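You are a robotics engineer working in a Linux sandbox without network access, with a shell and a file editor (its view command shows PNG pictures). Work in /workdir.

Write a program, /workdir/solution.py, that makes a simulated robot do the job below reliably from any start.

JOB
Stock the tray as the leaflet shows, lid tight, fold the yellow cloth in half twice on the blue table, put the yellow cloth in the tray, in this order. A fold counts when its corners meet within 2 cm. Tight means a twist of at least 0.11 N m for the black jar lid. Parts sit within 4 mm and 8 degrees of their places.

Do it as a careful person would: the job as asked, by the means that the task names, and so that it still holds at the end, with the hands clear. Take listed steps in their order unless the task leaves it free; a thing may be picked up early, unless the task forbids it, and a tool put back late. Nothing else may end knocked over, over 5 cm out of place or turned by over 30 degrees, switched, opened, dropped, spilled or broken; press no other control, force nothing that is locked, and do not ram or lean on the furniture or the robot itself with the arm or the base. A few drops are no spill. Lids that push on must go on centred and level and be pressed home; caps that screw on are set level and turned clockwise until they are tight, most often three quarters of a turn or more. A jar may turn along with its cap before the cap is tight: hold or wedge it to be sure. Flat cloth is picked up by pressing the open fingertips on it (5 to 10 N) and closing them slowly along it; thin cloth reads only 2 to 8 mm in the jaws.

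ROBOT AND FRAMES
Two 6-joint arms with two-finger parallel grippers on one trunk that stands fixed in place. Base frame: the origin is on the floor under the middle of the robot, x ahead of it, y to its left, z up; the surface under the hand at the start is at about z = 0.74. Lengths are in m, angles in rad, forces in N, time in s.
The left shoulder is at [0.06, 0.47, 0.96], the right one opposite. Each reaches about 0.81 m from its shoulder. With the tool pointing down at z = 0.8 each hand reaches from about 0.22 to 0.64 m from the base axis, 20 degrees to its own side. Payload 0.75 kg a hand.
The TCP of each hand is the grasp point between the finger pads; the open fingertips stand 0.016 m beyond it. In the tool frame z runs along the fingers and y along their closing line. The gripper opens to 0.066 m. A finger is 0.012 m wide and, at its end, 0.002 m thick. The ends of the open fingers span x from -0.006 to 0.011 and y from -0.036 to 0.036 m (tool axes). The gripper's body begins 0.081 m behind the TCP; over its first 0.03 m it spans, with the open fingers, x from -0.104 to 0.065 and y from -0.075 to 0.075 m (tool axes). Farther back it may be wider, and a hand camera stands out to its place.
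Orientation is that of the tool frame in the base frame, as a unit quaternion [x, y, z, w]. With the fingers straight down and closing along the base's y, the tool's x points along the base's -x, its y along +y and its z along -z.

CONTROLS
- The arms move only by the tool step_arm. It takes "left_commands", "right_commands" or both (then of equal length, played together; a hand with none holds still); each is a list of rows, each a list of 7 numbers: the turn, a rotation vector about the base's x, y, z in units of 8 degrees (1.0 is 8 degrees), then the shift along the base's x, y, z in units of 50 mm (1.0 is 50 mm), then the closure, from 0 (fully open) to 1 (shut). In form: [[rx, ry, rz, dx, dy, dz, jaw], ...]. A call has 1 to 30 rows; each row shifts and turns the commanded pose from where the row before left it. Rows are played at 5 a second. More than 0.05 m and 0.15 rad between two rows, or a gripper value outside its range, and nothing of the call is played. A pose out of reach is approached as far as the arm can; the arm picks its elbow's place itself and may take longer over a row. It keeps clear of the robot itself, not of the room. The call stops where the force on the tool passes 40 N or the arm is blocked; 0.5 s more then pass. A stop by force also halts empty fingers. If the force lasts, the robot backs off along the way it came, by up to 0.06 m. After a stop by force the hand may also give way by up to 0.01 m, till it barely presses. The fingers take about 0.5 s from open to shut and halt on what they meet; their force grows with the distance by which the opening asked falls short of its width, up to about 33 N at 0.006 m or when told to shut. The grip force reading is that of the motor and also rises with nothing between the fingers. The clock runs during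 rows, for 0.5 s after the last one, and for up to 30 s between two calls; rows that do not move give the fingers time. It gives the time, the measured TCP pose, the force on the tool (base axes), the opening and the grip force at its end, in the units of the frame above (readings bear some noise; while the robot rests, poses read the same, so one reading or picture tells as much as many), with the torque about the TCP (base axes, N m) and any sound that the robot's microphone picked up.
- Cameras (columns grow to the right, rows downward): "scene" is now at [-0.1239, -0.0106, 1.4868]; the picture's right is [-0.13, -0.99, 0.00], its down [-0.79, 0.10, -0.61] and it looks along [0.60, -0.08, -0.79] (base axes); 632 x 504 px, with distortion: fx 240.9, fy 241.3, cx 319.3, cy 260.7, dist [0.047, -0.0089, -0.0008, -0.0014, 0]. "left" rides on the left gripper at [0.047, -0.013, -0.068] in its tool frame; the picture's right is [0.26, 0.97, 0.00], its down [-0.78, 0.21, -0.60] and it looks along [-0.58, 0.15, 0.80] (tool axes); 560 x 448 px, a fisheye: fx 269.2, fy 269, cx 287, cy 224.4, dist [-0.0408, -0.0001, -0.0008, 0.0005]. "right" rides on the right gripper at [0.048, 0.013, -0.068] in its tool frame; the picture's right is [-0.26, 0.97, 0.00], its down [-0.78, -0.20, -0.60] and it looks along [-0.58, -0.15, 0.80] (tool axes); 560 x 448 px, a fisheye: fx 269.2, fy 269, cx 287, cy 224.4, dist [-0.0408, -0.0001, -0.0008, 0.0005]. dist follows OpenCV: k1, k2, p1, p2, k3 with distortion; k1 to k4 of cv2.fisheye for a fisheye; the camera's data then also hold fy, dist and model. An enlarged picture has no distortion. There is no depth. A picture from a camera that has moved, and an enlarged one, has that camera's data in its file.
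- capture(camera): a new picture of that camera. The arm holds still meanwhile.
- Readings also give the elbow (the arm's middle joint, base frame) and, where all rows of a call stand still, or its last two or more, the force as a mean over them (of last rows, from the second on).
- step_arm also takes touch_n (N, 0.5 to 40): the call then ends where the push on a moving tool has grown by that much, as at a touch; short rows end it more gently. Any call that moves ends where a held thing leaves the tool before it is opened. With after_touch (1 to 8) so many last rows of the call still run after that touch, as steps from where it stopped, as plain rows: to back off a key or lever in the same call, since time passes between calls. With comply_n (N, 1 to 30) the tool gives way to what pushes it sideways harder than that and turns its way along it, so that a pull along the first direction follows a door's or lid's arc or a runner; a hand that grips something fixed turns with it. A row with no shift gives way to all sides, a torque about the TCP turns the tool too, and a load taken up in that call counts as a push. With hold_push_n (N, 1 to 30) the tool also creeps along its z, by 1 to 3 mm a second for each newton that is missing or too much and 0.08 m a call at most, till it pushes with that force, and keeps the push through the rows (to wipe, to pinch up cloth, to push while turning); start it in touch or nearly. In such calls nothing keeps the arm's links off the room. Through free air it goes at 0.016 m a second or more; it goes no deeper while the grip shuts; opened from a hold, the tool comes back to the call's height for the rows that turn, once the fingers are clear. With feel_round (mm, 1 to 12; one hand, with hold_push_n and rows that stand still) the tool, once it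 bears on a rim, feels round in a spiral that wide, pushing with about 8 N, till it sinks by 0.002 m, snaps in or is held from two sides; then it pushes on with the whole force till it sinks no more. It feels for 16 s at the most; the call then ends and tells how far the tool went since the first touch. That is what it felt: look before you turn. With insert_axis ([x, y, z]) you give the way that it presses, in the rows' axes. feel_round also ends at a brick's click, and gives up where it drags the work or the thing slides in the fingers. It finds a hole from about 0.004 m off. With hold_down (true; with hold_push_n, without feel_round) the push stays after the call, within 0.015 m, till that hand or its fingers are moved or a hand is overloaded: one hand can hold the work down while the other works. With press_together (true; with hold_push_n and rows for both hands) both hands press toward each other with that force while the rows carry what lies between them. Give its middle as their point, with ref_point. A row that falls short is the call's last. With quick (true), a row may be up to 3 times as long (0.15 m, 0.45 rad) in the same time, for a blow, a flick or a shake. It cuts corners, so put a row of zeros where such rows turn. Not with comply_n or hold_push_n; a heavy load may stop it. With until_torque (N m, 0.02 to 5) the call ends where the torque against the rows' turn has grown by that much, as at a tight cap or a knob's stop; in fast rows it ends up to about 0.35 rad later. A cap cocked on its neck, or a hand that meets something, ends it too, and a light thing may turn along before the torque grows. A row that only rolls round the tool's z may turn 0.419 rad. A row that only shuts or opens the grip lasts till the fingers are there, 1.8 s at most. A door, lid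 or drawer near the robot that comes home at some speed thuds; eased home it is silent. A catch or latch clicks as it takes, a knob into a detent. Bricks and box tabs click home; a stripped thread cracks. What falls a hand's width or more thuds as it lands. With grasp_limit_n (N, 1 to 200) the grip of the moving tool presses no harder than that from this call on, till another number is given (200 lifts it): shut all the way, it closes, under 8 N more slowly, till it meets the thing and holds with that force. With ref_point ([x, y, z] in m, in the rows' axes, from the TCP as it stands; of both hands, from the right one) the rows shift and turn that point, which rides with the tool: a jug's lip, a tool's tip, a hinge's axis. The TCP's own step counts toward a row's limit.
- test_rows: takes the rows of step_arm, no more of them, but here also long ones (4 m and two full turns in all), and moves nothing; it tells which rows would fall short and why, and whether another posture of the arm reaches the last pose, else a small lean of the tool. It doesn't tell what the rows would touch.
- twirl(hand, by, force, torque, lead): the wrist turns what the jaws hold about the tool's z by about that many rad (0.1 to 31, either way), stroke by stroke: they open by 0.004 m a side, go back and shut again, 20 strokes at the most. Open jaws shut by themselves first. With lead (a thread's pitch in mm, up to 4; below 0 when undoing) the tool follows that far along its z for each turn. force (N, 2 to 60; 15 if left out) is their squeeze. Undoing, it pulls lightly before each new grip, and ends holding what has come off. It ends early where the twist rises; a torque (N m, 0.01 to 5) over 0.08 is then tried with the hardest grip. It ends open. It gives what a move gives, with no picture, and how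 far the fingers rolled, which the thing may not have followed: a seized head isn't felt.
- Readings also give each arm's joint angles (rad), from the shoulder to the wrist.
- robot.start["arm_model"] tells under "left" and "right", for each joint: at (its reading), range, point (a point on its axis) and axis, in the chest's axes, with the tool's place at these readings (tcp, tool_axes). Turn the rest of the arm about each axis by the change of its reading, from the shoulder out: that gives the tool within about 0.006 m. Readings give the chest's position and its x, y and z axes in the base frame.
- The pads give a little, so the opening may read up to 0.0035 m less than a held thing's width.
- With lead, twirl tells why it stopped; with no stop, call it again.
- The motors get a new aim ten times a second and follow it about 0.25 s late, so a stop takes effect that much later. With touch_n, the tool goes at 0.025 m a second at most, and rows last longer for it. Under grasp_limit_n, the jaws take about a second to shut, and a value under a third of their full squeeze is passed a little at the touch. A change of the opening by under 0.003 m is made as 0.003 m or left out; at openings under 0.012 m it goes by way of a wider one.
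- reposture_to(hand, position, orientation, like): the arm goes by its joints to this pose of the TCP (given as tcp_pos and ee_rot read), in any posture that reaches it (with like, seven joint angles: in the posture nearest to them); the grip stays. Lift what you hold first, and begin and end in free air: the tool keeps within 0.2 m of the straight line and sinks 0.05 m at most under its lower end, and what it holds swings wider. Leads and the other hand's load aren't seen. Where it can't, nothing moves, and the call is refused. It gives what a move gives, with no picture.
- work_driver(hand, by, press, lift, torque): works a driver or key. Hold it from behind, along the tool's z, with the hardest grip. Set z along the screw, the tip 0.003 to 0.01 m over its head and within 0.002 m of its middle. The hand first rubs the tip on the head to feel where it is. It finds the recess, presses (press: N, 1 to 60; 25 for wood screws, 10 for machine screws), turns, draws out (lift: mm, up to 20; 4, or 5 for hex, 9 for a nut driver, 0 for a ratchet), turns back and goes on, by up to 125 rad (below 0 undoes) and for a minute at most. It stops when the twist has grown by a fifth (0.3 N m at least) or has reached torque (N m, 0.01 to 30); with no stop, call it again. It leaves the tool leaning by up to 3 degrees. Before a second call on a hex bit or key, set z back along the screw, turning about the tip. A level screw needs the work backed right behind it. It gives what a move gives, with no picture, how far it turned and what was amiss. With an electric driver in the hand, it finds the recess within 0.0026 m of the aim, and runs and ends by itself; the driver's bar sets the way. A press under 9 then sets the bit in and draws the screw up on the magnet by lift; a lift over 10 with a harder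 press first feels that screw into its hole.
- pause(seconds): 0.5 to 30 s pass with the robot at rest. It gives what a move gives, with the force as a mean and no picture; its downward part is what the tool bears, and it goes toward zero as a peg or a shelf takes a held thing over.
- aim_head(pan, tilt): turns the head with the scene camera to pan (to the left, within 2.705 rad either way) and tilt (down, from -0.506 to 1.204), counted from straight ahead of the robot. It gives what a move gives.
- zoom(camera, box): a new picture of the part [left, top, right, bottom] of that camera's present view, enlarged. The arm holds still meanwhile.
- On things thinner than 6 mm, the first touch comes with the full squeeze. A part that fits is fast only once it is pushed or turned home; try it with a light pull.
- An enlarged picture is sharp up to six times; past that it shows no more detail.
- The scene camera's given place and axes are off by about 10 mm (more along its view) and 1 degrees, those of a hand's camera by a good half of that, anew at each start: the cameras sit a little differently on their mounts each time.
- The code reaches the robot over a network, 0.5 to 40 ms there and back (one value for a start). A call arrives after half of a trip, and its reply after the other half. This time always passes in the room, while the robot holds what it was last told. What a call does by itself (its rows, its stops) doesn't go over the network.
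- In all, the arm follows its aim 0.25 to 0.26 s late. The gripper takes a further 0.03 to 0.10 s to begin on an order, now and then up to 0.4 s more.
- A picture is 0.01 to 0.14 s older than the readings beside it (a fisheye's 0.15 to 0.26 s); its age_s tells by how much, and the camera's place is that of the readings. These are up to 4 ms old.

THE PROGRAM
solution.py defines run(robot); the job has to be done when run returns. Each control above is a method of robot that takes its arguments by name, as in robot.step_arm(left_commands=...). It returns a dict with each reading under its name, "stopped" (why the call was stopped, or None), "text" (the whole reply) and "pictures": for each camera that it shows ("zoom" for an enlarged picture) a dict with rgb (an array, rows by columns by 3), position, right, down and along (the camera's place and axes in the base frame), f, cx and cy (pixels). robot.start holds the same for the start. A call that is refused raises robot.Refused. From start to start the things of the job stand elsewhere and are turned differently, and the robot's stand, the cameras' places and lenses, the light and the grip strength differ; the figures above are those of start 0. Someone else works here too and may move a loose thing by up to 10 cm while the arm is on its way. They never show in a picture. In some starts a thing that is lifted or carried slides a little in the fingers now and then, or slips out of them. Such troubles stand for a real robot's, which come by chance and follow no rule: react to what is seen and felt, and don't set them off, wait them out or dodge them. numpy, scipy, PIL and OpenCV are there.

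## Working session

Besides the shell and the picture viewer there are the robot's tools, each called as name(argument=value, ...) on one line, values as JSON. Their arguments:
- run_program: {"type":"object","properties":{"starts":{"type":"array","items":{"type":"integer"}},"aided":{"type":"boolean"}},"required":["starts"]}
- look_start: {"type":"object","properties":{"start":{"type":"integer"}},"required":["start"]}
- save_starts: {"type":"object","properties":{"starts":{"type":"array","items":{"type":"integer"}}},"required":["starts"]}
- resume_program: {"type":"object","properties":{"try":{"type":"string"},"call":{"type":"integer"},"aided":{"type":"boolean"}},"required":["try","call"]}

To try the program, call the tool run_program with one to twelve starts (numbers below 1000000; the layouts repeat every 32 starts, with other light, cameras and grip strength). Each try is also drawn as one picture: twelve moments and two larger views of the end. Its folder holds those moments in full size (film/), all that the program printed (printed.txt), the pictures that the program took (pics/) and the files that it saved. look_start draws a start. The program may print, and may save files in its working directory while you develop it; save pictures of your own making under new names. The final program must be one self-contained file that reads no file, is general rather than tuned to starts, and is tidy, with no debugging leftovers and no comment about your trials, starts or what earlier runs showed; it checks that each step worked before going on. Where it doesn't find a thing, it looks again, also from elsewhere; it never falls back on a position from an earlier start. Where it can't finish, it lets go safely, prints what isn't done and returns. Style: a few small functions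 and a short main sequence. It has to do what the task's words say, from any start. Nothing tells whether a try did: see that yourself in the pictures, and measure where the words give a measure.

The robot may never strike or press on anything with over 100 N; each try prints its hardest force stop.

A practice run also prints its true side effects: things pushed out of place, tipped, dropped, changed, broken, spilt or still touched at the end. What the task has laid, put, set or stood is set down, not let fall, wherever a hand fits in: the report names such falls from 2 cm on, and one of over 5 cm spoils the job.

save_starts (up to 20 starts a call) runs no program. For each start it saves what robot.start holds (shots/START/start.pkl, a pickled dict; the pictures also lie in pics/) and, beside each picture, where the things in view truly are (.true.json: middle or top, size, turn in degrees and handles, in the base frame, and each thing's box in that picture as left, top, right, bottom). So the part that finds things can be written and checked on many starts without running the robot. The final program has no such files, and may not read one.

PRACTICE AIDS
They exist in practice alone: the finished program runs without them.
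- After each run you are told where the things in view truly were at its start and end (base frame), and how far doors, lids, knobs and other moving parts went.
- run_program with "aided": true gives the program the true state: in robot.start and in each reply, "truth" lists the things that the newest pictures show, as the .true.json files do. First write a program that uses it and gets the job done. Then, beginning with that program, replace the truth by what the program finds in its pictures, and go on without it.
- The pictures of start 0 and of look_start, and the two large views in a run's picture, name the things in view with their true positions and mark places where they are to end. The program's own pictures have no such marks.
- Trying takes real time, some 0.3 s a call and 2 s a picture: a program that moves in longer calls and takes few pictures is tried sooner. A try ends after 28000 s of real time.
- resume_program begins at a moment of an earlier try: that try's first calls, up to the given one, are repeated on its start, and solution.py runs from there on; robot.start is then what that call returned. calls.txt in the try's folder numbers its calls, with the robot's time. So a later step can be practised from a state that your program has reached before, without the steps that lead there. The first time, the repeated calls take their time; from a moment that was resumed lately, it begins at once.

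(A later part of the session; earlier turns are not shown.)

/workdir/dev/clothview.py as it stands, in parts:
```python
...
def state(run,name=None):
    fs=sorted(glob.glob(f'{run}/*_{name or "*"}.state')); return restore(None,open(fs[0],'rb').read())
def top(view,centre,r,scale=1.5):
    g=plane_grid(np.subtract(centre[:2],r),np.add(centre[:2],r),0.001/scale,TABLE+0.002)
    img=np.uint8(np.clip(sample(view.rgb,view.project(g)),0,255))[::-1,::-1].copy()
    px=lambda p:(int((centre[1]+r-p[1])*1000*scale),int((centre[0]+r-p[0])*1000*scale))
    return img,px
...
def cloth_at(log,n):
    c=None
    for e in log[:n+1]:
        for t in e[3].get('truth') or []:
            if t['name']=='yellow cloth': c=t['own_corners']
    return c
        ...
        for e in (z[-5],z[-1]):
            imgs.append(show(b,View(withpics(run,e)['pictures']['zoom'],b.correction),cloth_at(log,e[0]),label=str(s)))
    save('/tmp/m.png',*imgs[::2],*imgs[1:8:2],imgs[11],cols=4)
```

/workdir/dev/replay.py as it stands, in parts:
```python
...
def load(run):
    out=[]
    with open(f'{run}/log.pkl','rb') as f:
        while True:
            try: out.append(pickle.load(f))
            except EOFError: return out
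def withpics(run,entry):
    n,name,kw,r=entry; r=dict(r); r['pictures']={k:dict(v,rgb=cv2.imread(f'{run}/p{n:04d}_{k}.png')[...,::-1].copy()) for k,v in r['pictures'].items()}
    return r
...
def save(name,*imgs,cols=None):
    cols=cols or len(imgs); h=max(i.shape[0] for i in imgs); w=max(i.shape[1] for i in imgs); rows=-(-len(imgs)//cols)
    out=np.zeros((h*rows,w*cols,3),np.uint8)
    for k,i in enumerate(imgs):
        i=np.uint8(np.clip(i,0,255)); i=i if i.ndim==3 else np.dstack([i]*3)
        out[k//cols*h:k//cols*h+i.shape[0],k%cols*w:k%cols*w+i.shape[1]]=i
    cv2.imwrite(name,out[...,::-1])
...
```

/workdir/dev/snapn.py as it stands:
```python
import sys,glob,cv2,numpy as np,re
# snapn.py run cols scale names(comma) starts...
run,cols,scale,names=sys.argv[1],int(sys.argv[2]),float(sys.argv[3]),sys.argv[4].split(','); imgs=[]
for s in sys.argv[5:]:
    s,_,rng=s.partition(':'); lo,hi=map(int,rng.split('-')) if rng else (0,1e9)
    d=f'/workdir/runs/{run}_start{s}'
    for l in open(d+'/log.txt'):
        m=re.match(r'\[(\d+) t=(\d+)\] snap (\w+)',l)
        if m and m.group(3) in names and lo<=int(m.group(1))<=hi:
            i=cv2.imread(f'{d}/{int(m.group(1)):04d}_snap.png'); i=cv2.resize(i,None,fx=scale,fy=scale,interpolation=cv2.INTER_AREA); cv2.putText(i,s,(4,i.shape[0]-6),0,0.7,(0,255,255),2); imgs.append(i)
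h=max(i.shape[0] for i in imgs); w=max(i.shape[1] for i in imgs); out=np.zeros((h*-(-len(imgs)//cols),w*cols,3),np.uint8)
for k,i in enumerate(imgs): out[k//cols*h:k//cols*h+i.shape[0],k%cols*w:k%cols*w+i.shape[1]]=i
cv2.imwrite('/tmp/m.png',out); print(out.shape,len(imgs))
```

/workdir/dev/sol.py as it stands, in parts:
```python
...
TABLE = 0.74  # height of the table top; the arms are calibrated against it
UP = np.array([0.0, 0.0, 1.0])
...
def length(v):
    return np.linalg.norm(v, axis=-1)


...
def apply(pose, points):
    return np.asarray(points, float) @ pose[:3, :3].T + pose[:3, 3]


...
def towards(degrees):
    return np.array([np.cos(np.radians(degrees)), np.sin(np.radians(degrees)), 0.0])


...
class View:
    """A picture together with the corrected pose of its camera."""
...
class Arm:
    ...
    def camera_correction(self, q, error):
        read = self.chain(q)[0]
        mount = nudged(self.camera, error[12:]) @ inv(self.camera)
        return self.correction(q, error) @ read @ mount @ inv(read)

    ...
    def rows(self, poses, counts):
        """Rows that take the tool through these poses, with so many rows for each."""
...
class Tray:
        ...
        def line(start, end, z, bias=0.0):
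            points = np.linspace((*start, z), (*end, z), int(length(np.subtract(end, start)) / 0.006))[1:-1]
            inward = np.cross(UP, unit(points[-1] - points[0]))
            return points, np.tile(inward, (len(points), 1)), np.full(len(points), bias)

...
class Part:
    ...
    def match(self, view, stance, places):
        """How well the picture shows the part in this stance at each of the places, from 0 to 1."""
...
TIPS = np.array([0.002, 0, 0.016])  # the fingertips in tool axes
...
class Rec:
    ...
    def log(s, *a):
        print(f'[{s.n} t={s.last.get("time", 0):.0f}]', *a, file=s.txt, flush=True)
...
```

```bash
cd /workdir; cat > dev/pinchstats.py <<'EOF'
import sys,re,ast; sys.path.insert(0,'/workdir/dev')
from clothview import *
run=sys.argv[1]; rows=[]; imgs=[]
for s in sys.argv[2:]:
    d=f'runs/{run}_start{s}'; log=load(d); b=state(d,'clear'); lines=open(d+'/log.txt').read().splitlines()
    for i,l in enumerate(lines):
        m=re.match(r'\[(\d+) t=(\d+)\] pinch (\w+) \[([^\]]*)\] (-?\d+) \[([^\]]*)\] width (\S+)',l)
        if not m: continue
        n=int(m.group(1)); arm=getattr(b,m.group(3)); out=towards(float(m.group(5))); z=np.array(m.group(6).split(),float); w=float(m.group(7))
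        k=n
        while 'hold_push_n' not in log[k][2]: k-=1
        arm.reply=log[k-1][3]; p0=arm.pose; w0=arm.width; arm.reply=log[k][3]; p1=arm.pose
        c=np.array(cloth_at(log,k-1)); t0=apply(p0,TIPS); j=length(c-t0).argmin(); side=np.cross(UP,out)
        bite=(c[j]-t0)@out+w0/2; inset=abs((c[j]-t0)@side); moved=-(apply(p1,TIPS)-t0)@out
        sp=[x for x in lines[:i] if '] spot' in x][-1]
        tilt=np.degrees(np.arcsin(p0[:3,1]@UP*np.sign(p0[:3,1]@-out)))
        rows.append((w,s,n,arm.side[0],round(np.degrees(np.arccos(-p0[2,2]))),round(tilt,1),round((t0[2]-TABLE)*1e3,1),round((apply(p1,TIPS)[2]-TABLE)*1e3,1),*[round(v*1e3) for v in (bite,inset,c[j][2]-TABLE,moved,(apply(p1,TIPS)-t0)@side)],sp.split(']',2)[2]))
print('w s n arm lean tilt z0 z1 bite inset cz moved sideways shift')
for r in sorted(rows):
    if abs(r[8]-22)<22 and r[9]<30 or r[0]<0.001: print(*r)
EOF
python3 dev/pinchstats.py 022 0 1 2 3 4 5 6 7 8 9 18 22
```

```text
w s n arm lean tilt z0 z1 bite inset cz moved sideways shift
0.0 0 308 l 26 2.5 28.2 6.4 21 2 13 20 -3  [ 5. -6.  0.] 1.1
0.0 1 201 r 0 -0.1 22.6 25.9 -69 60 7 3 4  [ 1. -1.  0.] 0.6
0.0 1 241 l 1 -0.1 2.2 0.5 14 10 2 1 3  [ 0. -1.  0.] 0.4
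0.0 18 145 r 20 0.5 2.2 2.5 3 13 6 15 2  [-2. -2.  0.] 1.2
0.0 2 150 r 20 -0.2 3.3 3.2 21 8 1 4 -3  [ 2. -3.  0.] 0.6
0.0 2 188 l 20 0.1 2.6 2.7 17 17 4 6 5  [2. 1. 0.] 0.5
0.0 22 205 r 29 -0.3 4.1 4.1 19 12 1 4 -3  [ 1. -1.  0.] 0.6
0.0 3 131 r 20 -0.4 2.4 2.0 22 11 1 5 -2  [-1. -3.  0.] 0.6
0.0 3 258 r 1 0.3 0.5 0.8 22 65 2 6 -2  [ 1. -2.  0.] 0.3
0.0 4 108 r 37 -0.2 3.9 3.7 -11 46 4 4 -1  [-10.  13.   0.] 2.2
0.0 4 179 r 0 -0.0 1.2 1.4 -5 0 1 10 -3  [0. 2. 0.] 0.5
0.0 4 243 r 0 -0.0 1.4 1.6 -10 7 1 7 0  [ 1. -1.  0.] 0.9
0.0 4 258 r 0 -0.2 1.3 1.3 -11 7 1 6 0  [ 1. -1.  0.] 0.4
0.0 4 273 r 0 -0.1 1.3 1.5 -9 8 1 5 -2  [1. 0. 0.] 0.6
0.0 5 141 r 1 0.4 1.7 1.9 -18 19 1 8 -2  [-3. -1.  0.] 0.6
0.0 5 177 l 0 0.1 0.1 0.4 20 9 1 12 4  [2. 0. 0.] 0.5
0.0 6 131 r 20 -0.3 2.8 2.8 21 8 1 5 -2  [ 1. -2.  0.] 0.5
0.0 7 109 r 1 0.2 0.6 0.9 -7 88 3 6 3  [ 0. -1.  0.] 0.6
0.0 8 121 r 9 0.1 2.0 1.9 24 62 1 2 0  [-1. -1.  0.] 0.7
0.0 8 194 l 1 0.5 0.6 1.3 2 2 0 8 2  [ 3. -3.  0.] 0.8
0.0 9 129 r 10 -0.1 1.6 1.7 25 7 1 5 -2  [ 2. -2.  0.] 0.4
0.0 9 143 r 11 -0.4 1.8 1.8 23 7 1 3 -3  [ 1. -2.  0.] 0.5
0.0004 8 179 l 0 0.4 0.9 1.1 -3 2 0 11 3  [ 2. -4.  0.] 0.8
0.0006 3 202 l 1 0.5 1.3 1.5 24 10 1 10 4  [ 0. -1.  0.] 0.6
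0.0007 8 209 l 1 0.3 0.7 1.0 0 1 0 9 2  [ 2. -3.  0.] 0.8
0.0008 5 192 l 0 -0.1 2.6 0.4 19 7 1 10 -1  [1. 0. 0.] 0.4
0.0011 4 123 r 0 -0.0 0.7 1.2 11 8 1 6 -4  [-3.  0.  0.] 1.3
0.0013 18 215 r 1 0.4 -0.5 -0.6 22 8 1 9 -2  [-1.  1.  0.] 0.7
0.0014 4 167 l 1 0.5 -0.1 0.4 11 16 4 7 1  [ 1. -2.  0.] 0.5
0.0015 18 202 l 0 0.1 0.4 0.7 10 2 6 9 4  [ 0. -2.  0.] 0.6
0.0015 22 128 l 1 0.6 0.1 0.0 16 1 1 5 3  [ 0. -8.  0.] 0.9
0.0015 22 254 r 1 0.7 0.3 0.8 15 12 4 9 -2  [-2.  1.  0.] 1.1
0.0015 22 291 l 31 3.1 4.4 4.9 26 5 11 8 0  [ 7. -7.  0.] 1.2
0.0015 6 94 l 21 -0.3 5.8 5.9 18 13 3 3 1  [-2. -2.  0.] 0.6
0.0015 9 194 r 0 0.2 0.7 1.1 8 2 8 10 -2  [0. 3. 0.] 0.7
0.0016 0 161 r 0 0.2 1.0 1.2 17 6 1 9 -2  [-2.  8.  0.] 0.9
0.0016 0 258 l 1 0.4 0.3 0.5 17 11 5 10 3  [-1. -3.  0.] 1.1
0.0016 5 128 l 0 0.1 -0.0 0.4 19 9 1 10 2  [ 1. -1.  0.] 0.6
0.0016 5 204 r 1 0.4 0.5 0.7 19 12 1 5 -2  [ 1. -2.  0.] 0.4
0.0016 6 191 l 1 0.2 1.3 1.4 16 9 1 7 3  [ 0. -1.  0.] 0.4
0.0016 6 228 r 29 -0.1 4.9 4.9 16 9 1 3 -2  [-2. -1.  0.] 1.0
0.0016 7 158 r 1 1.3 0.8 1.3 17 10 2 12 0  [-6. -1.  0.] 0.7
0.0017 0 127 r 21 0.7 3.8 3.9 14 7 9 9 4  [-2.  0.  0.] 0.6
0.0017 1 90 l 11 0.1 2.3 2.4 18 9 3 6 3  [-1. -2.  0.] 0.7
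0.0017 1 254 l 2 1.1 1.8 1.2 27 14 11 8 -6  [-16.  -6.   0.] 2.1
0.0017 3 214 r 1 0.3 -0.1 -0.0 15 8 7 9 -4  [-1. -1.  0.] 0.9
0.0017 4 208 r 21 0.4 3.6 7.5 11 25 10 14 3  [-2. -1.  0.] 0.5
0.0018 0 106 r 10 -0.3 2.4 2.5 18 6 2 4 3  [ 0. -1.  0.] 0.7
0.0018 18 160 r 0 -0.2 0.3 0.5 12 15 3 4 2  [-1.  0.  0.] 1.1
0.0018 7 145 l 1 -0.0 -0.2 -0.0 17 17 6 7 2  [ 1. -2.  0.] 0.5
0.0018 7 195 l 26 2.9 12.9 3.7 24 15 9 14 -1  [ 5. -8.  0.] 0.7
0.0018 8 108 l 0 0.4 0.0 0.2 14 9 1 8 3  [ 2. -1.  0.] 0.7
0.0018 9 158 r 11 -0.1 1.9 1.7 24 7 1 4 -3  [ 1. -2.  0.] 0.5
0.0018 9 180 l 0 0.1 -0.2 0.0 20 14 1 11 2  [ 1. -1.  0.] 0.4
0.0019 22 168 l 10 0.2 3.7 3.2 25 1 9 10 5  [ 0. -6.  0.] 2.2
0.0019 22 220 r 29 -0.1 4.0 3.7 21 10 1 3 -3  [ 0. -2.  0.] 0.6
0.0019 22 242 l 1 0.5 0.7 0.7 16 10 5 8 1  [ 0. -1.  0.] 0.6
0.0019 4 230 l 1 0.4 0.1 0.1 16 13 5 12 3  [ 1. -2.  0.] 0.5
0.0019 6 167 r 37 0.3 4.1 4.3 19 10 3 11 -4  [ 2. -2.  0.] 0.4
0.002 0 149 l 0 -0.0 0.9 1.5 18 19 10 9 3  [1. 0. 0.] 0.6
0.002 0 196 r 0 0.2 1.2 1.2 17 9 1 5 -1  [-1.  2.  0.] 0.7
0.002 0 271 r 1 0.1 1.1 1.0 11 9 3 8 -5  [-1.  4.  0.] 1.0
0.002 1 152 l 1 0.7 0.1 0.2 18 4 1 9 6  [ 1. -1.  0.] 0.5
0.002 1 188 l 1 0.5 -0.5 -0.4 23 11 4 8 -2  [ 0. -2.  0.] 0.5
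0.002 18 132 l 1 -0.1 0.9 0.8 10 14 12 3 1  [-1. -2.  0.] 0.9
0.002 3 110 r 11 0.0 2.4 2.9 30 22 4 2 1  [-5.  1.  0.] 1.7
0.002 3 167 l 21 0.2 4.5 6.2 21 13 2 8 3  [0. 0. 0.] 0.7
0.002 5 90 l 29 -0.3 4.2 4.1 23 11 3 4 4  [-3. -4.  0.] 0.5
0.002 6 250 r 20 0.7 2.4 2.6 4 4 3 6 -2  [ 1. -2.  0.] 0.5
0.002 8 246 l 0 0.0 0.5 1.9 29 10 2 6 -3  [-1. -2.  0.] 0.6
0.002 8 285 l 1 0.3 -0.0 0.1 4 5 10 11 2  [ 1. -1.  0.] 0.7
0.0022 0 90 l 21 -0.0 3.8 3.7 19 9 4 3 2  [-1. -1.  0.] 0.6
0.0022 18 92 l 1 -0.2 1.5 1.6 19 13 2 5 -1  [-2. -3.  0.] 0.9
0.0022 18 180 r 21 0.6 2.5 2.7 10 8 10 10 5  [-9. -2.  0.] 0.7
0.0022 8 263 r 28 0.1 5.3 5.7 10 1 0 4 -1  [0. 5. 0.] 1.0
0.0022 8 298 r 1 0.2 0.7 1.2 13 10 1 7 -2  [ 2. -1.  0.] 0.5
0.0022 8 336 l 30 2.0 3.2 2.9 28 6 9 9 0  [13. -6.  0.] 1.6
0.0022 9 92 l 1 0.1 0.2 0.4 23 15 2 10 -1  [-1. -2.  0.] 0.4
0.0023 0 183 l 0 0.1 0.7 1.1 16 20 1 9 4  [-1. -2.  0.] 0.8
0.0023 0 236 r 11 -0.5 2.4 2.4 21 9 1 3 1  [-1.  0.  0.] 1.0
0.0023 2 91 l 1 0.2 0.7 0.8 22 10 2 7 0  [-2. -4.  0.] 0.5
0.0023 2 165 r 20 -0.3 3.4 3.3 22 9 1 4 -3  [ 1. -3.  0.] 0.6
0.0023 3 145 r 21 0.1 2.2 2.2 24 12 1 4 -2  [-1. -3.  0.] 0.6
0.0023 4 91 l 1 0.1 0.4 0.5 23 5 1 6 -1  [-2. -4.  0.] 0.6
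0.0023 8 90 l 0 -0.1 1.2 1.2 17 4 2 7 -1  [ 3. -2.  0.] 0.5
0.0023 8 157 r 29 -0.1 4.5 4.6 10 5 11 10 -4  [ 1. -2.  0.] 1.3
0.0024 6 146 r 21 -0.3 2.8 2.6 20 11 1 4 -1  [ 1. -2.  0.] 0.6
0.0025 0 219 l 20 0.3 3.5 3.6 16 11 1 6 5  [1. 0. 0.] 0.4
0.0025 3 93 l 1 0.0 2.8 3.0 14 21 1 6 -1  [-3. -7.  0.] 1.1
0.0025 3 180 r 29 0.1 3.8 4.0 18 1 11 10 4  [-14. -11.   0.] 0.8
0.0025 7 93 l 1 0.1 1.1 1.3 19 15 2 7 -1  [ 0. -4.  0.] 1.4
0.0025 9 232 l 18 4.1 3.0 3.3 13 4 13 3 1  [2. 0. 0.] 0.9
0.0027 2 220 l 11 -0.8 1.8 1.6 22 5 1 6 0  [-1. -2.  0.] 0.6
0.0027 2 237 r 21 -0.3 3.7 3.5 23 14 4 4 2  [-6.  3.  0.] 2.2
0.0028 22 88 l 1 -0.1 2.1 1.9 18 11 1 4 -2  [-3. -6.  0.] 0.9
0.0028 4 291 l 11 0.2 1.7 2.3 17 17 15 5 -3  [-6. -3.  0.] 1.2
0.0062 6 208 r 10 0.1 3.0 2.9 18 5 30 7 -4  [0. 3. 0.] 1.8
0.0077 4 194 l 0 -0.0 0.9 1.0 22 13 15 5 -2  [-12. -10.   0.] 2.9
0.0081 18 253 l 27 3.3 4.0 4.3 24 10 10 10 0  [ 7. -5.  0.] 1.2
```

```bash
cd /workdir; cat dev/old85b.txt | sed -n 1,175p
```

```text
# ---------------------------------------------------------------- handling the cloth

TIPS = np.array([0.002, 0, 0.016])  # the fingertips in tool axes
BITES = {1: 0.032, 2: 0.04, 4: 0.054}  # by layers: how far onto the cloth the inner finger is set


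def fingertips(arm):
    return apply(arm.pose, TIPS)


def level(point, height=0.0):
    return np.r_[point[:2], TABLE + height]


def holding(*arms):
    return all(arm.closure == 1 and arm.width > 0.0005 for arm in arms)


def heading_of(arm, turn=0.0):
    """The hand's heading after turning it by some degrees, as far as its wrist can roll all over the table."""
    ahead = bearing(arm.pose[:3, 3] - arm.shoulder)
    heading = ahead + wrapped(bearing(np.cross(arm.pose[:3, 1], UP)) - ahead) + turn
    return np.clip(heading, -130 - 35 * arm.sign, 130 - 35 * arm.sign)


def reaching(arm, point, heading):
    """Tool pose with the fingertips at the point, tilted outward as far as the reach needs."""
    axis = unit(np.cross(point - arm.shoulder, UP))
    poses = [frame(point, np.radians(tilt) * axis) @ tool((0, 0, 0), heading) @ frame(-TIPS) for tilt in range(0, 75, 3)]
    return next((pose for pose in poses if arm.stretch(pose) < REACH - 0.018), poses[-1])


def guide(paths, headings, speed=0.2):
    """Take the fingertips of one or both hands through these points, and check that they still hold the cloth."""
    together({arm: [reaching(arm, point, headings[arm]) for point in points] for arm, points in paths.items()}, speed)
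    if not holding(*paths) or any(length(fingertips(arm) - points[-1]) > 0.025 for arm, points in paths.items()):
        raise Trouble("the cloth could not be carried")


def pinch_pose(bench, arm, spot, layers=1, turn=0.0):
    """Cost and tool pose of the best way to close the fingers over the rim, the outer one on the table."""
    span, things, best = BITES[layers] + 0.008, bench.obstacles(), (np.inf, None)
    rise = THICK * (layers - 1)
    centre = frame(level(spot.at + (0.008 - span / 2) * spot.out, rise / 2), rise / span * np.cross(UP, spot.out))
    for lean in (0, 10, 20, -10, -20, 28, 36):
        for heading in bearing(spot.out) + np.array([90, -90]) if abs(lean) / 12 < best[0] else ():
            pose = centre @ tool((0, 0, 0), heading, lean) @ frame(-TIPS)
            roll = abs(wrapped(heading - bearing(spot.at - arm.shoulder)) + turn) / 90
            best = min(best, (effort(arm, pose, span, things) + abs(lean) / 12 + roll ** 2, pose), key=lambda b: b[0])
    return best


def pinch(bench, arm, spot, layers=1, turn=0.0):
    """Pinch the cloth up at a spot, where the hand's camera finds that; gives whether the fingers hold it."""
    pose = pinch_pose(bench, arm, spot, layers, turn)[1]
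    if pose is None:
        return False
    arm.closure = 1 - (BITES[layers] + 0.008) / OPEN
    bench.travel(arm, arm.within_reach(raised(pose, 0.09)))
    shift, miss = Outline(bench, arm.look(), spot.at, 0.1, THICK * layers).shift_of(spot)
    trace("spot", arm.side, spot.at, np.round(shift * 1000), round(miss * 1000, 1))  #DEV
    pose = shifted(pose, shift)
    arm.move(raised(pose, 0.03))
    arm.lower(raised(pose, 0.005))
    arm.press(7)
    inward = -spot.out * arm.width / 2
    closures, arm.closure = np.linspace(arm.closure, 1, 8)[1:], 1.0
    arm.press(7, [arm.nudge(inward / 7)[:6] + [float(closure)] for closure in closures] + arm.rest(3))
    arm.move(shifted(pose, inward + 0.02 * UP), speed=0.1)
    arm.look()  #DEV
    trace("pinch", arm.side, spot.at, round(bearing(spot.out)), np.round(pose[:3, 2], 2), "width", arm.width, "tips", fingertips(arm), "truth", cloth_truth(arm))  #DEV
    return holding(arm)


def release(*arms):
    for arm in arms:
        arm.closure = 1 - 0.04 / OPEN
    together({arm: [arm.pose] * 4 + [arm.within_reach(raised(arm.pose, up)) for up in (0.04, 0.1)] for arm in arms}, 0.12)


def put_down(bench):
    """Whatever the hands still hold of the cloth, lay it on the free table."""
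    for arm in bench.arms[::-1]:
        if holding(arm) and not (arm is bench.right and holding(bench.left)):
            way = [level(fingertips(arm), 0.4), bench.spot(0.12, 0.15, 0.4), bench.spot(0.25, 0.22 + 0.1 * arm.sign, 0.04)]
            together({arm: [reaching(arm, point, heading_of(arm)) for point in way]})
        release(arm)
        bench.park(arm)


def aside(bench):
    """How much farther from the tray than needed the cloth is worked, to be in the middle between the arms."""
    return max(-0.155 - bench.spot(0, 0)[1], 0)


def lay_out(bench, places, headings, drop):
    """Let the cloth hang by this drop, and draw its lower part over the table's near edge onto the table."""
    guide({arm: [level(fingertips(arm), 0.16)] for arm in places}, {arm: heading_of(arm) for arm in places})
    way = [(0.1, drop + 0.05), (-0.03, drop + 0.03), (-0.03, drop - 0.05), (0.1, drop - 0.09), (drop - 0.025, 0.11)]
    for part, speed in ((way[:2], 0.2), (way[2:], 0.12)):
        guide({arm: [bench.spot(x, y, z) for x, z in part] for arm, y in places.items()}, headings, speed)
        snap(bench, "lay")  #DEV


def stretch_out(bench, margin, drop):
    """Lay the cloth out with both hands, as far apart as they took it."""
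    chord = (fingertips(bench.left) - fingertips(bench.right)) * [1, 1, 0]
    headings = {arm: heading_of(arm, wrapped(bearing(bench.desk[:3, 1]) - bearing(chord))) for arm in bench.arms}
    margin = max(margin, aside(bench) + 0.045)
    trace("apart", length(chord), headings.values())  #DEV
    lay_out(bench, {bench.left: margin + min(length(chord), 0.34), bench.right: margin}, headings, drop)


def set_down(bench):
    """Draw the cloth out to its end, lower it as far as there is room for the hands, and open the right one."""
    things, paths = bench.obstacles(), {}
    for arm in bench.arms:
        poses = [reaching(arm, level(fingertips(arm) + (0.12 - z) * 0.7 * bench.desk[:3, 0], z), heading_of(arm))
                 for z in np.arange(0.02, 0.1, 0.01)]
        paths[arm] = [next((pose for pose in poses if clearance(pose, 0.04, things) > 0.008), arm.pose)]
    together(paths, 0.12)
    release(bench.right)


# ---------------------------------------------------------------- spreading the cloth

def pinch_best(bench, arm, costs):
    """Pinch the cloth at the best of these (cost, spot) pairs, else at the next best; gives where."""
    costs = [(cost + pinch_pose(bench, arm, spot)[0] / 4, spot) for cost, spot in sorted(costs, key=lambda c: c[0])[:14]]
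    for cost, spot in sorted(costs, key=lambda c: c[0])[:3]:
        trace("try", arm.side, round(cost, 1))  #DEV
        if cost < np.inf and pinch(bench, arm, spot):
            return spot
    return None


def shake_out(bench, outline, anchor):
    """Lift the cloth by a tip with the left hand, let it hang, and draw it out on the table, keeping hold.

    What lies farthest from where it was held before (the anchor) is likely to be a corner."""
    arm, way = bench.left, unit(bench.spot(0.3, 0.4) - bench.spot(0, 0))
    tips = list(outline.tips())
    fars = [0.2 if anchor is None else length(tip.at - anchor) for tip in tips]
    spot = pinch_best(bench, arm, [(tip.doubt - 3 * (far > max(0.21, max(fars) - 0.02)) + 5 * (far < 0.12), spot)
                                   for tip, far in zip(tips, fars) for spot in outline.spots(tip)])
    if spot is None:
        raise Trouble("the cloth could not be picked up")
    start, turn = bench.spot(0.03, aside(bench) + 0.02), wrapped(2 * (bearing(way) - bearing(spot.out))) / 2
    guide({arm: [level((spot.at + outline.centre) / 2, 0.25)]}, {arm: heading_of(arm)})
    path = [(0.12, 0.48), (0, 0.48), (0.03, 0.44), (0.13, 0.39), (0.31, 0.23), (0.48, 0.04), (0.5, 0.02)]
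    guide({arm: [level(start + far * way, z) for far, z in path]}, {arm: heading_of(arm, turn)}, 0.17)


def partners(outline, anchor):
    """Costs and spots for the right hand, when the left one holds a corner at the anchor."""
    costs = []
    for tip in outline.tips():
        far = length(anchor - tip.at)
        if far > 0.35 and outline.share < 0.7:  # held by opposite corners, the other two would hang one on the other
            costs += [(min(tip.doubt, 3) + 2, spot) for spot in outline.beside(tip, 0.09)]
        if 0.2 < far < 0.35:
            skew = np.degrees(np.arccos(min((tip.sides @ unit(anchor - tip.at)).max(), 1)))
            costs += [(1.5 * tip.doubt + abs(far - 0.3) / 0.05 + skew / 30, spot) for spot in outline.spots(tip)]
    trace("partners", [(round(c, 1), round(length(s.at - anchor), 2)) for c, s in costs[::2]])  #DEV
    return [(cost, spot) for cost, spot in costs if cost < 7]


def spread(bench):
    """Open the cloth out until one of its edges lies free towards the robot; gives the spots at its two ends."""
    left, right, lays = *bench.arms, 0
    for _ in range(14):
        bench.park(*[arm for arm in bench.arms if not holding(arm)])
        outline, anchor = see_cloth(bench), level(fingertips(left)) if holding(left) else None
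        snap(bench, "spread", outline)  #DEV
        end = outline.end(-bench.desk[:3, 0], 0.06)
```

```bash
cd /workdir; python3 dev/snapn.py 022 6 0.5 spread 0:110-250 4:150-270 6:115-180 8:140-200 3:150-190 5:110-165 18:115-190
```

```text
(1260, 1896, 3) 28
```

View /tmp/m.png

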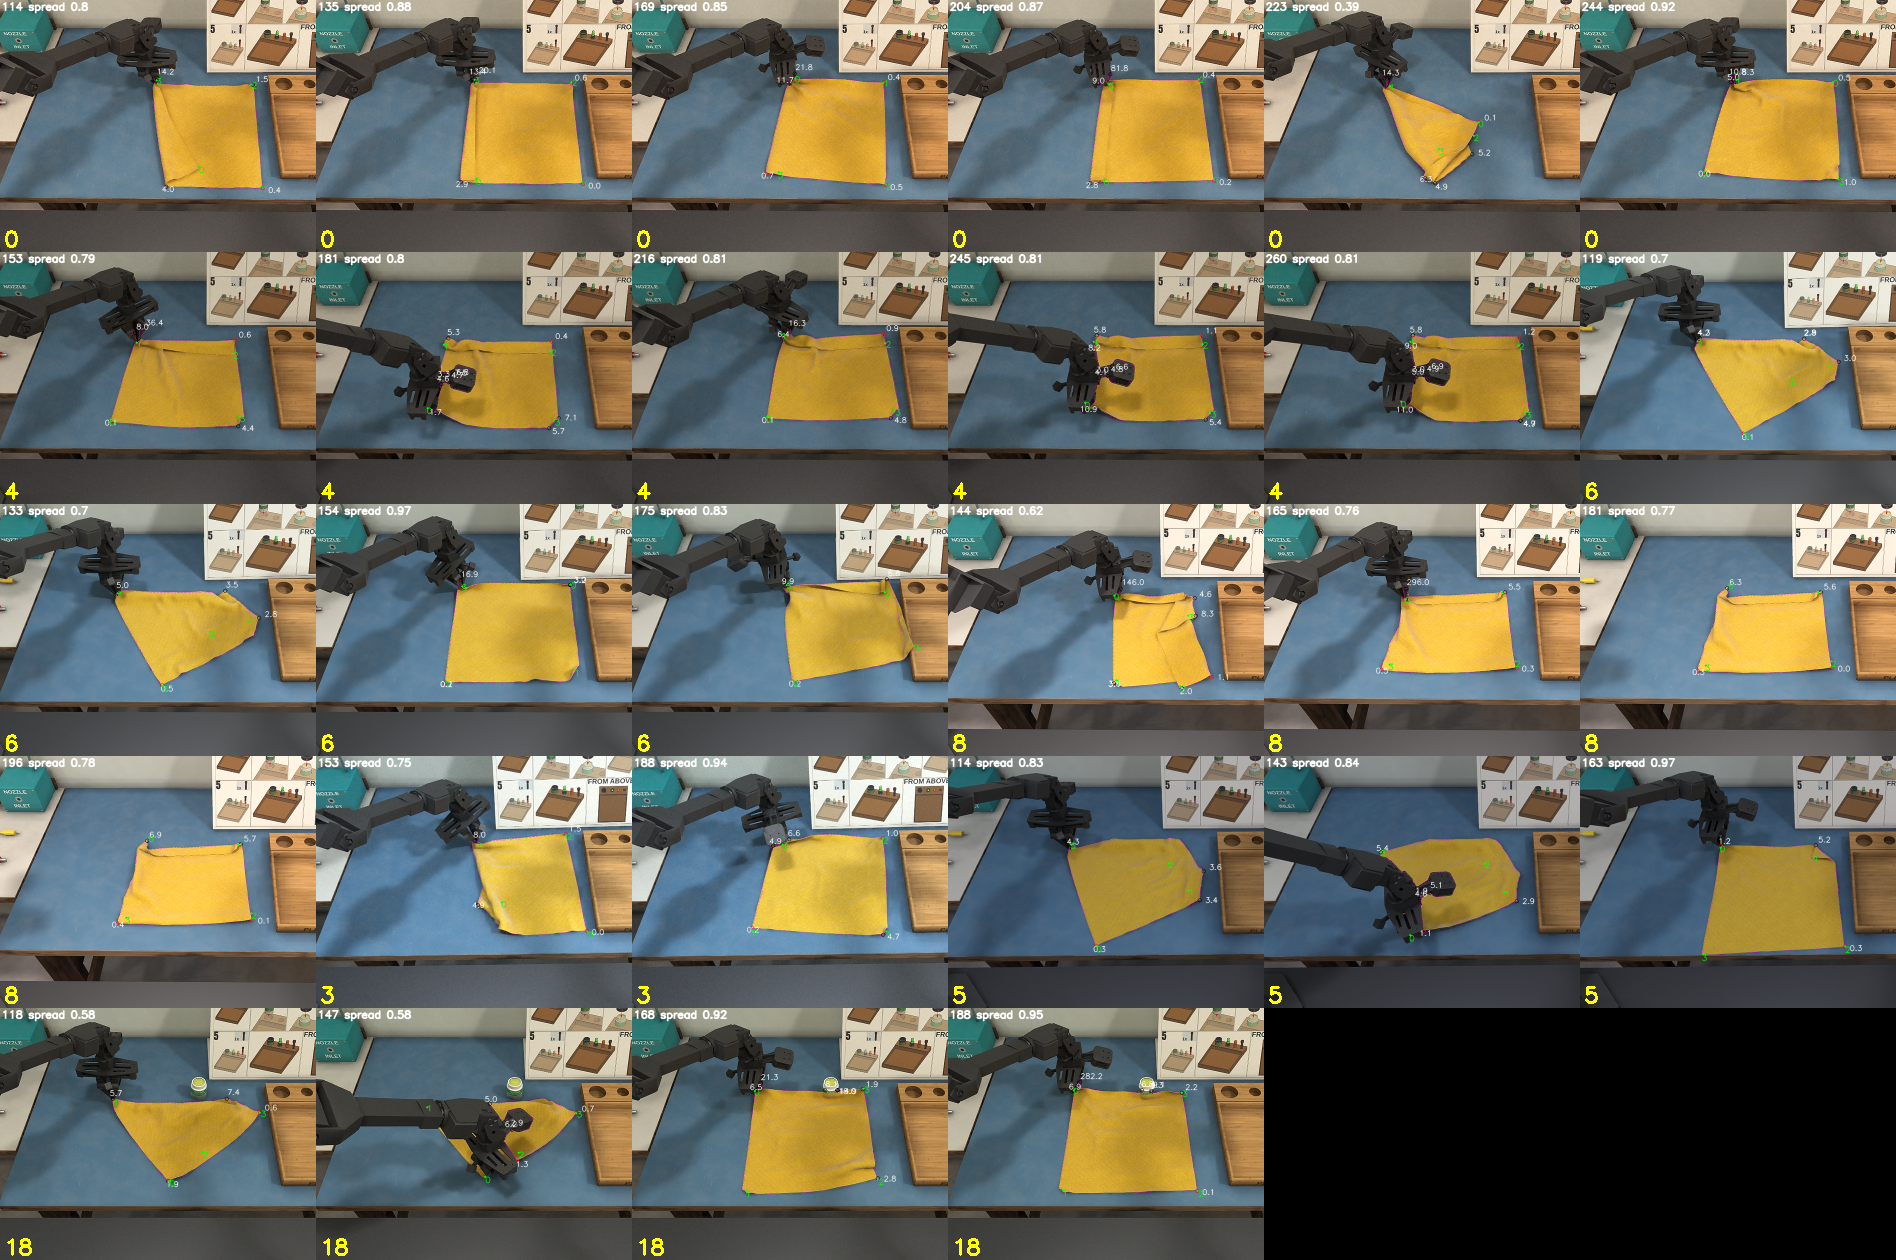

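```bash
cd /workdir; cat > dev/prepinch.py <<'EOF'
import sys,re; sys.path.insert(0,'/workdir/dev')
from clothview import *
run=sys.argv[1]; imgs=[]
for a in sys.argv[2:]:
    s,n=a.split(':'); n=int(n); d=f'runs/{run}_start{s}'; log=load(d); b=state(d,'clear')
    side=log[n][2]['camera']; arm=getattr(b,side)
    k=n
    while 'hold_push_n' not in log[k][2]: k-=1
    c=k
    while log[c][1]!='capture': c-=1
    arm.reply=log[c-1][3]; v=View(withpics(d,log[c])['pictures'][side],arm.camera_correction(arm.q,arm.error),arm.pose,arm.width)
    arm.reply=log[k-1][3]; p0=arm.pose; w0=arm.width; arm.reply=log[k][3]; p1=arm.pose; w1=arm.width
    img,px=top(v,p0[:3,3],0.05,3.2)
    for sgn in(1,-1): cv2.line(img,px(apply(p0,(-0.006,sgn*w0/2,0.016))),px(apply(p0,(0.011,sgn*w0/2,0.016))),(255,0,0),2)
    cv2.line(img,px(apply(p1,(-0.006,0,0.016))),px(apply(p1,(0.011,0,0.016))),(255,255,255),1)
    for q in cloth_at(log,k-1): cv2.circle(img,px(q),3,(0,255,0),-1)
    for q in cloth_at(log,n): cv2.circle(img,px(q),3,(255,0,255),1)
    cv2.putText(img,f'{a} {side[0]} {log[n-1][3][side+"_grip_width"]}',(3,14),0,0.5,(255,255,255),1,cv2.LINE_AA)
    after=cv2.imread(f'{d}/p{n:04d}_{side}.png')[160:360,180:380,::-1]
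    imgs+=[img,cv2.resize(after,img.shape[1::-1],interpolation=cv2.INTER_CUBIC)]
save('/tmp/m.png',*imgs,cols=6)
EOF
python3 dev/prepinch.py 022 8:179 8:194 3:202 5:177 5:192 4:243 9:129 3:131 7:109 1:241 8:121 18:253 22:291 9:232 8:336
```

```text
(no output)
```

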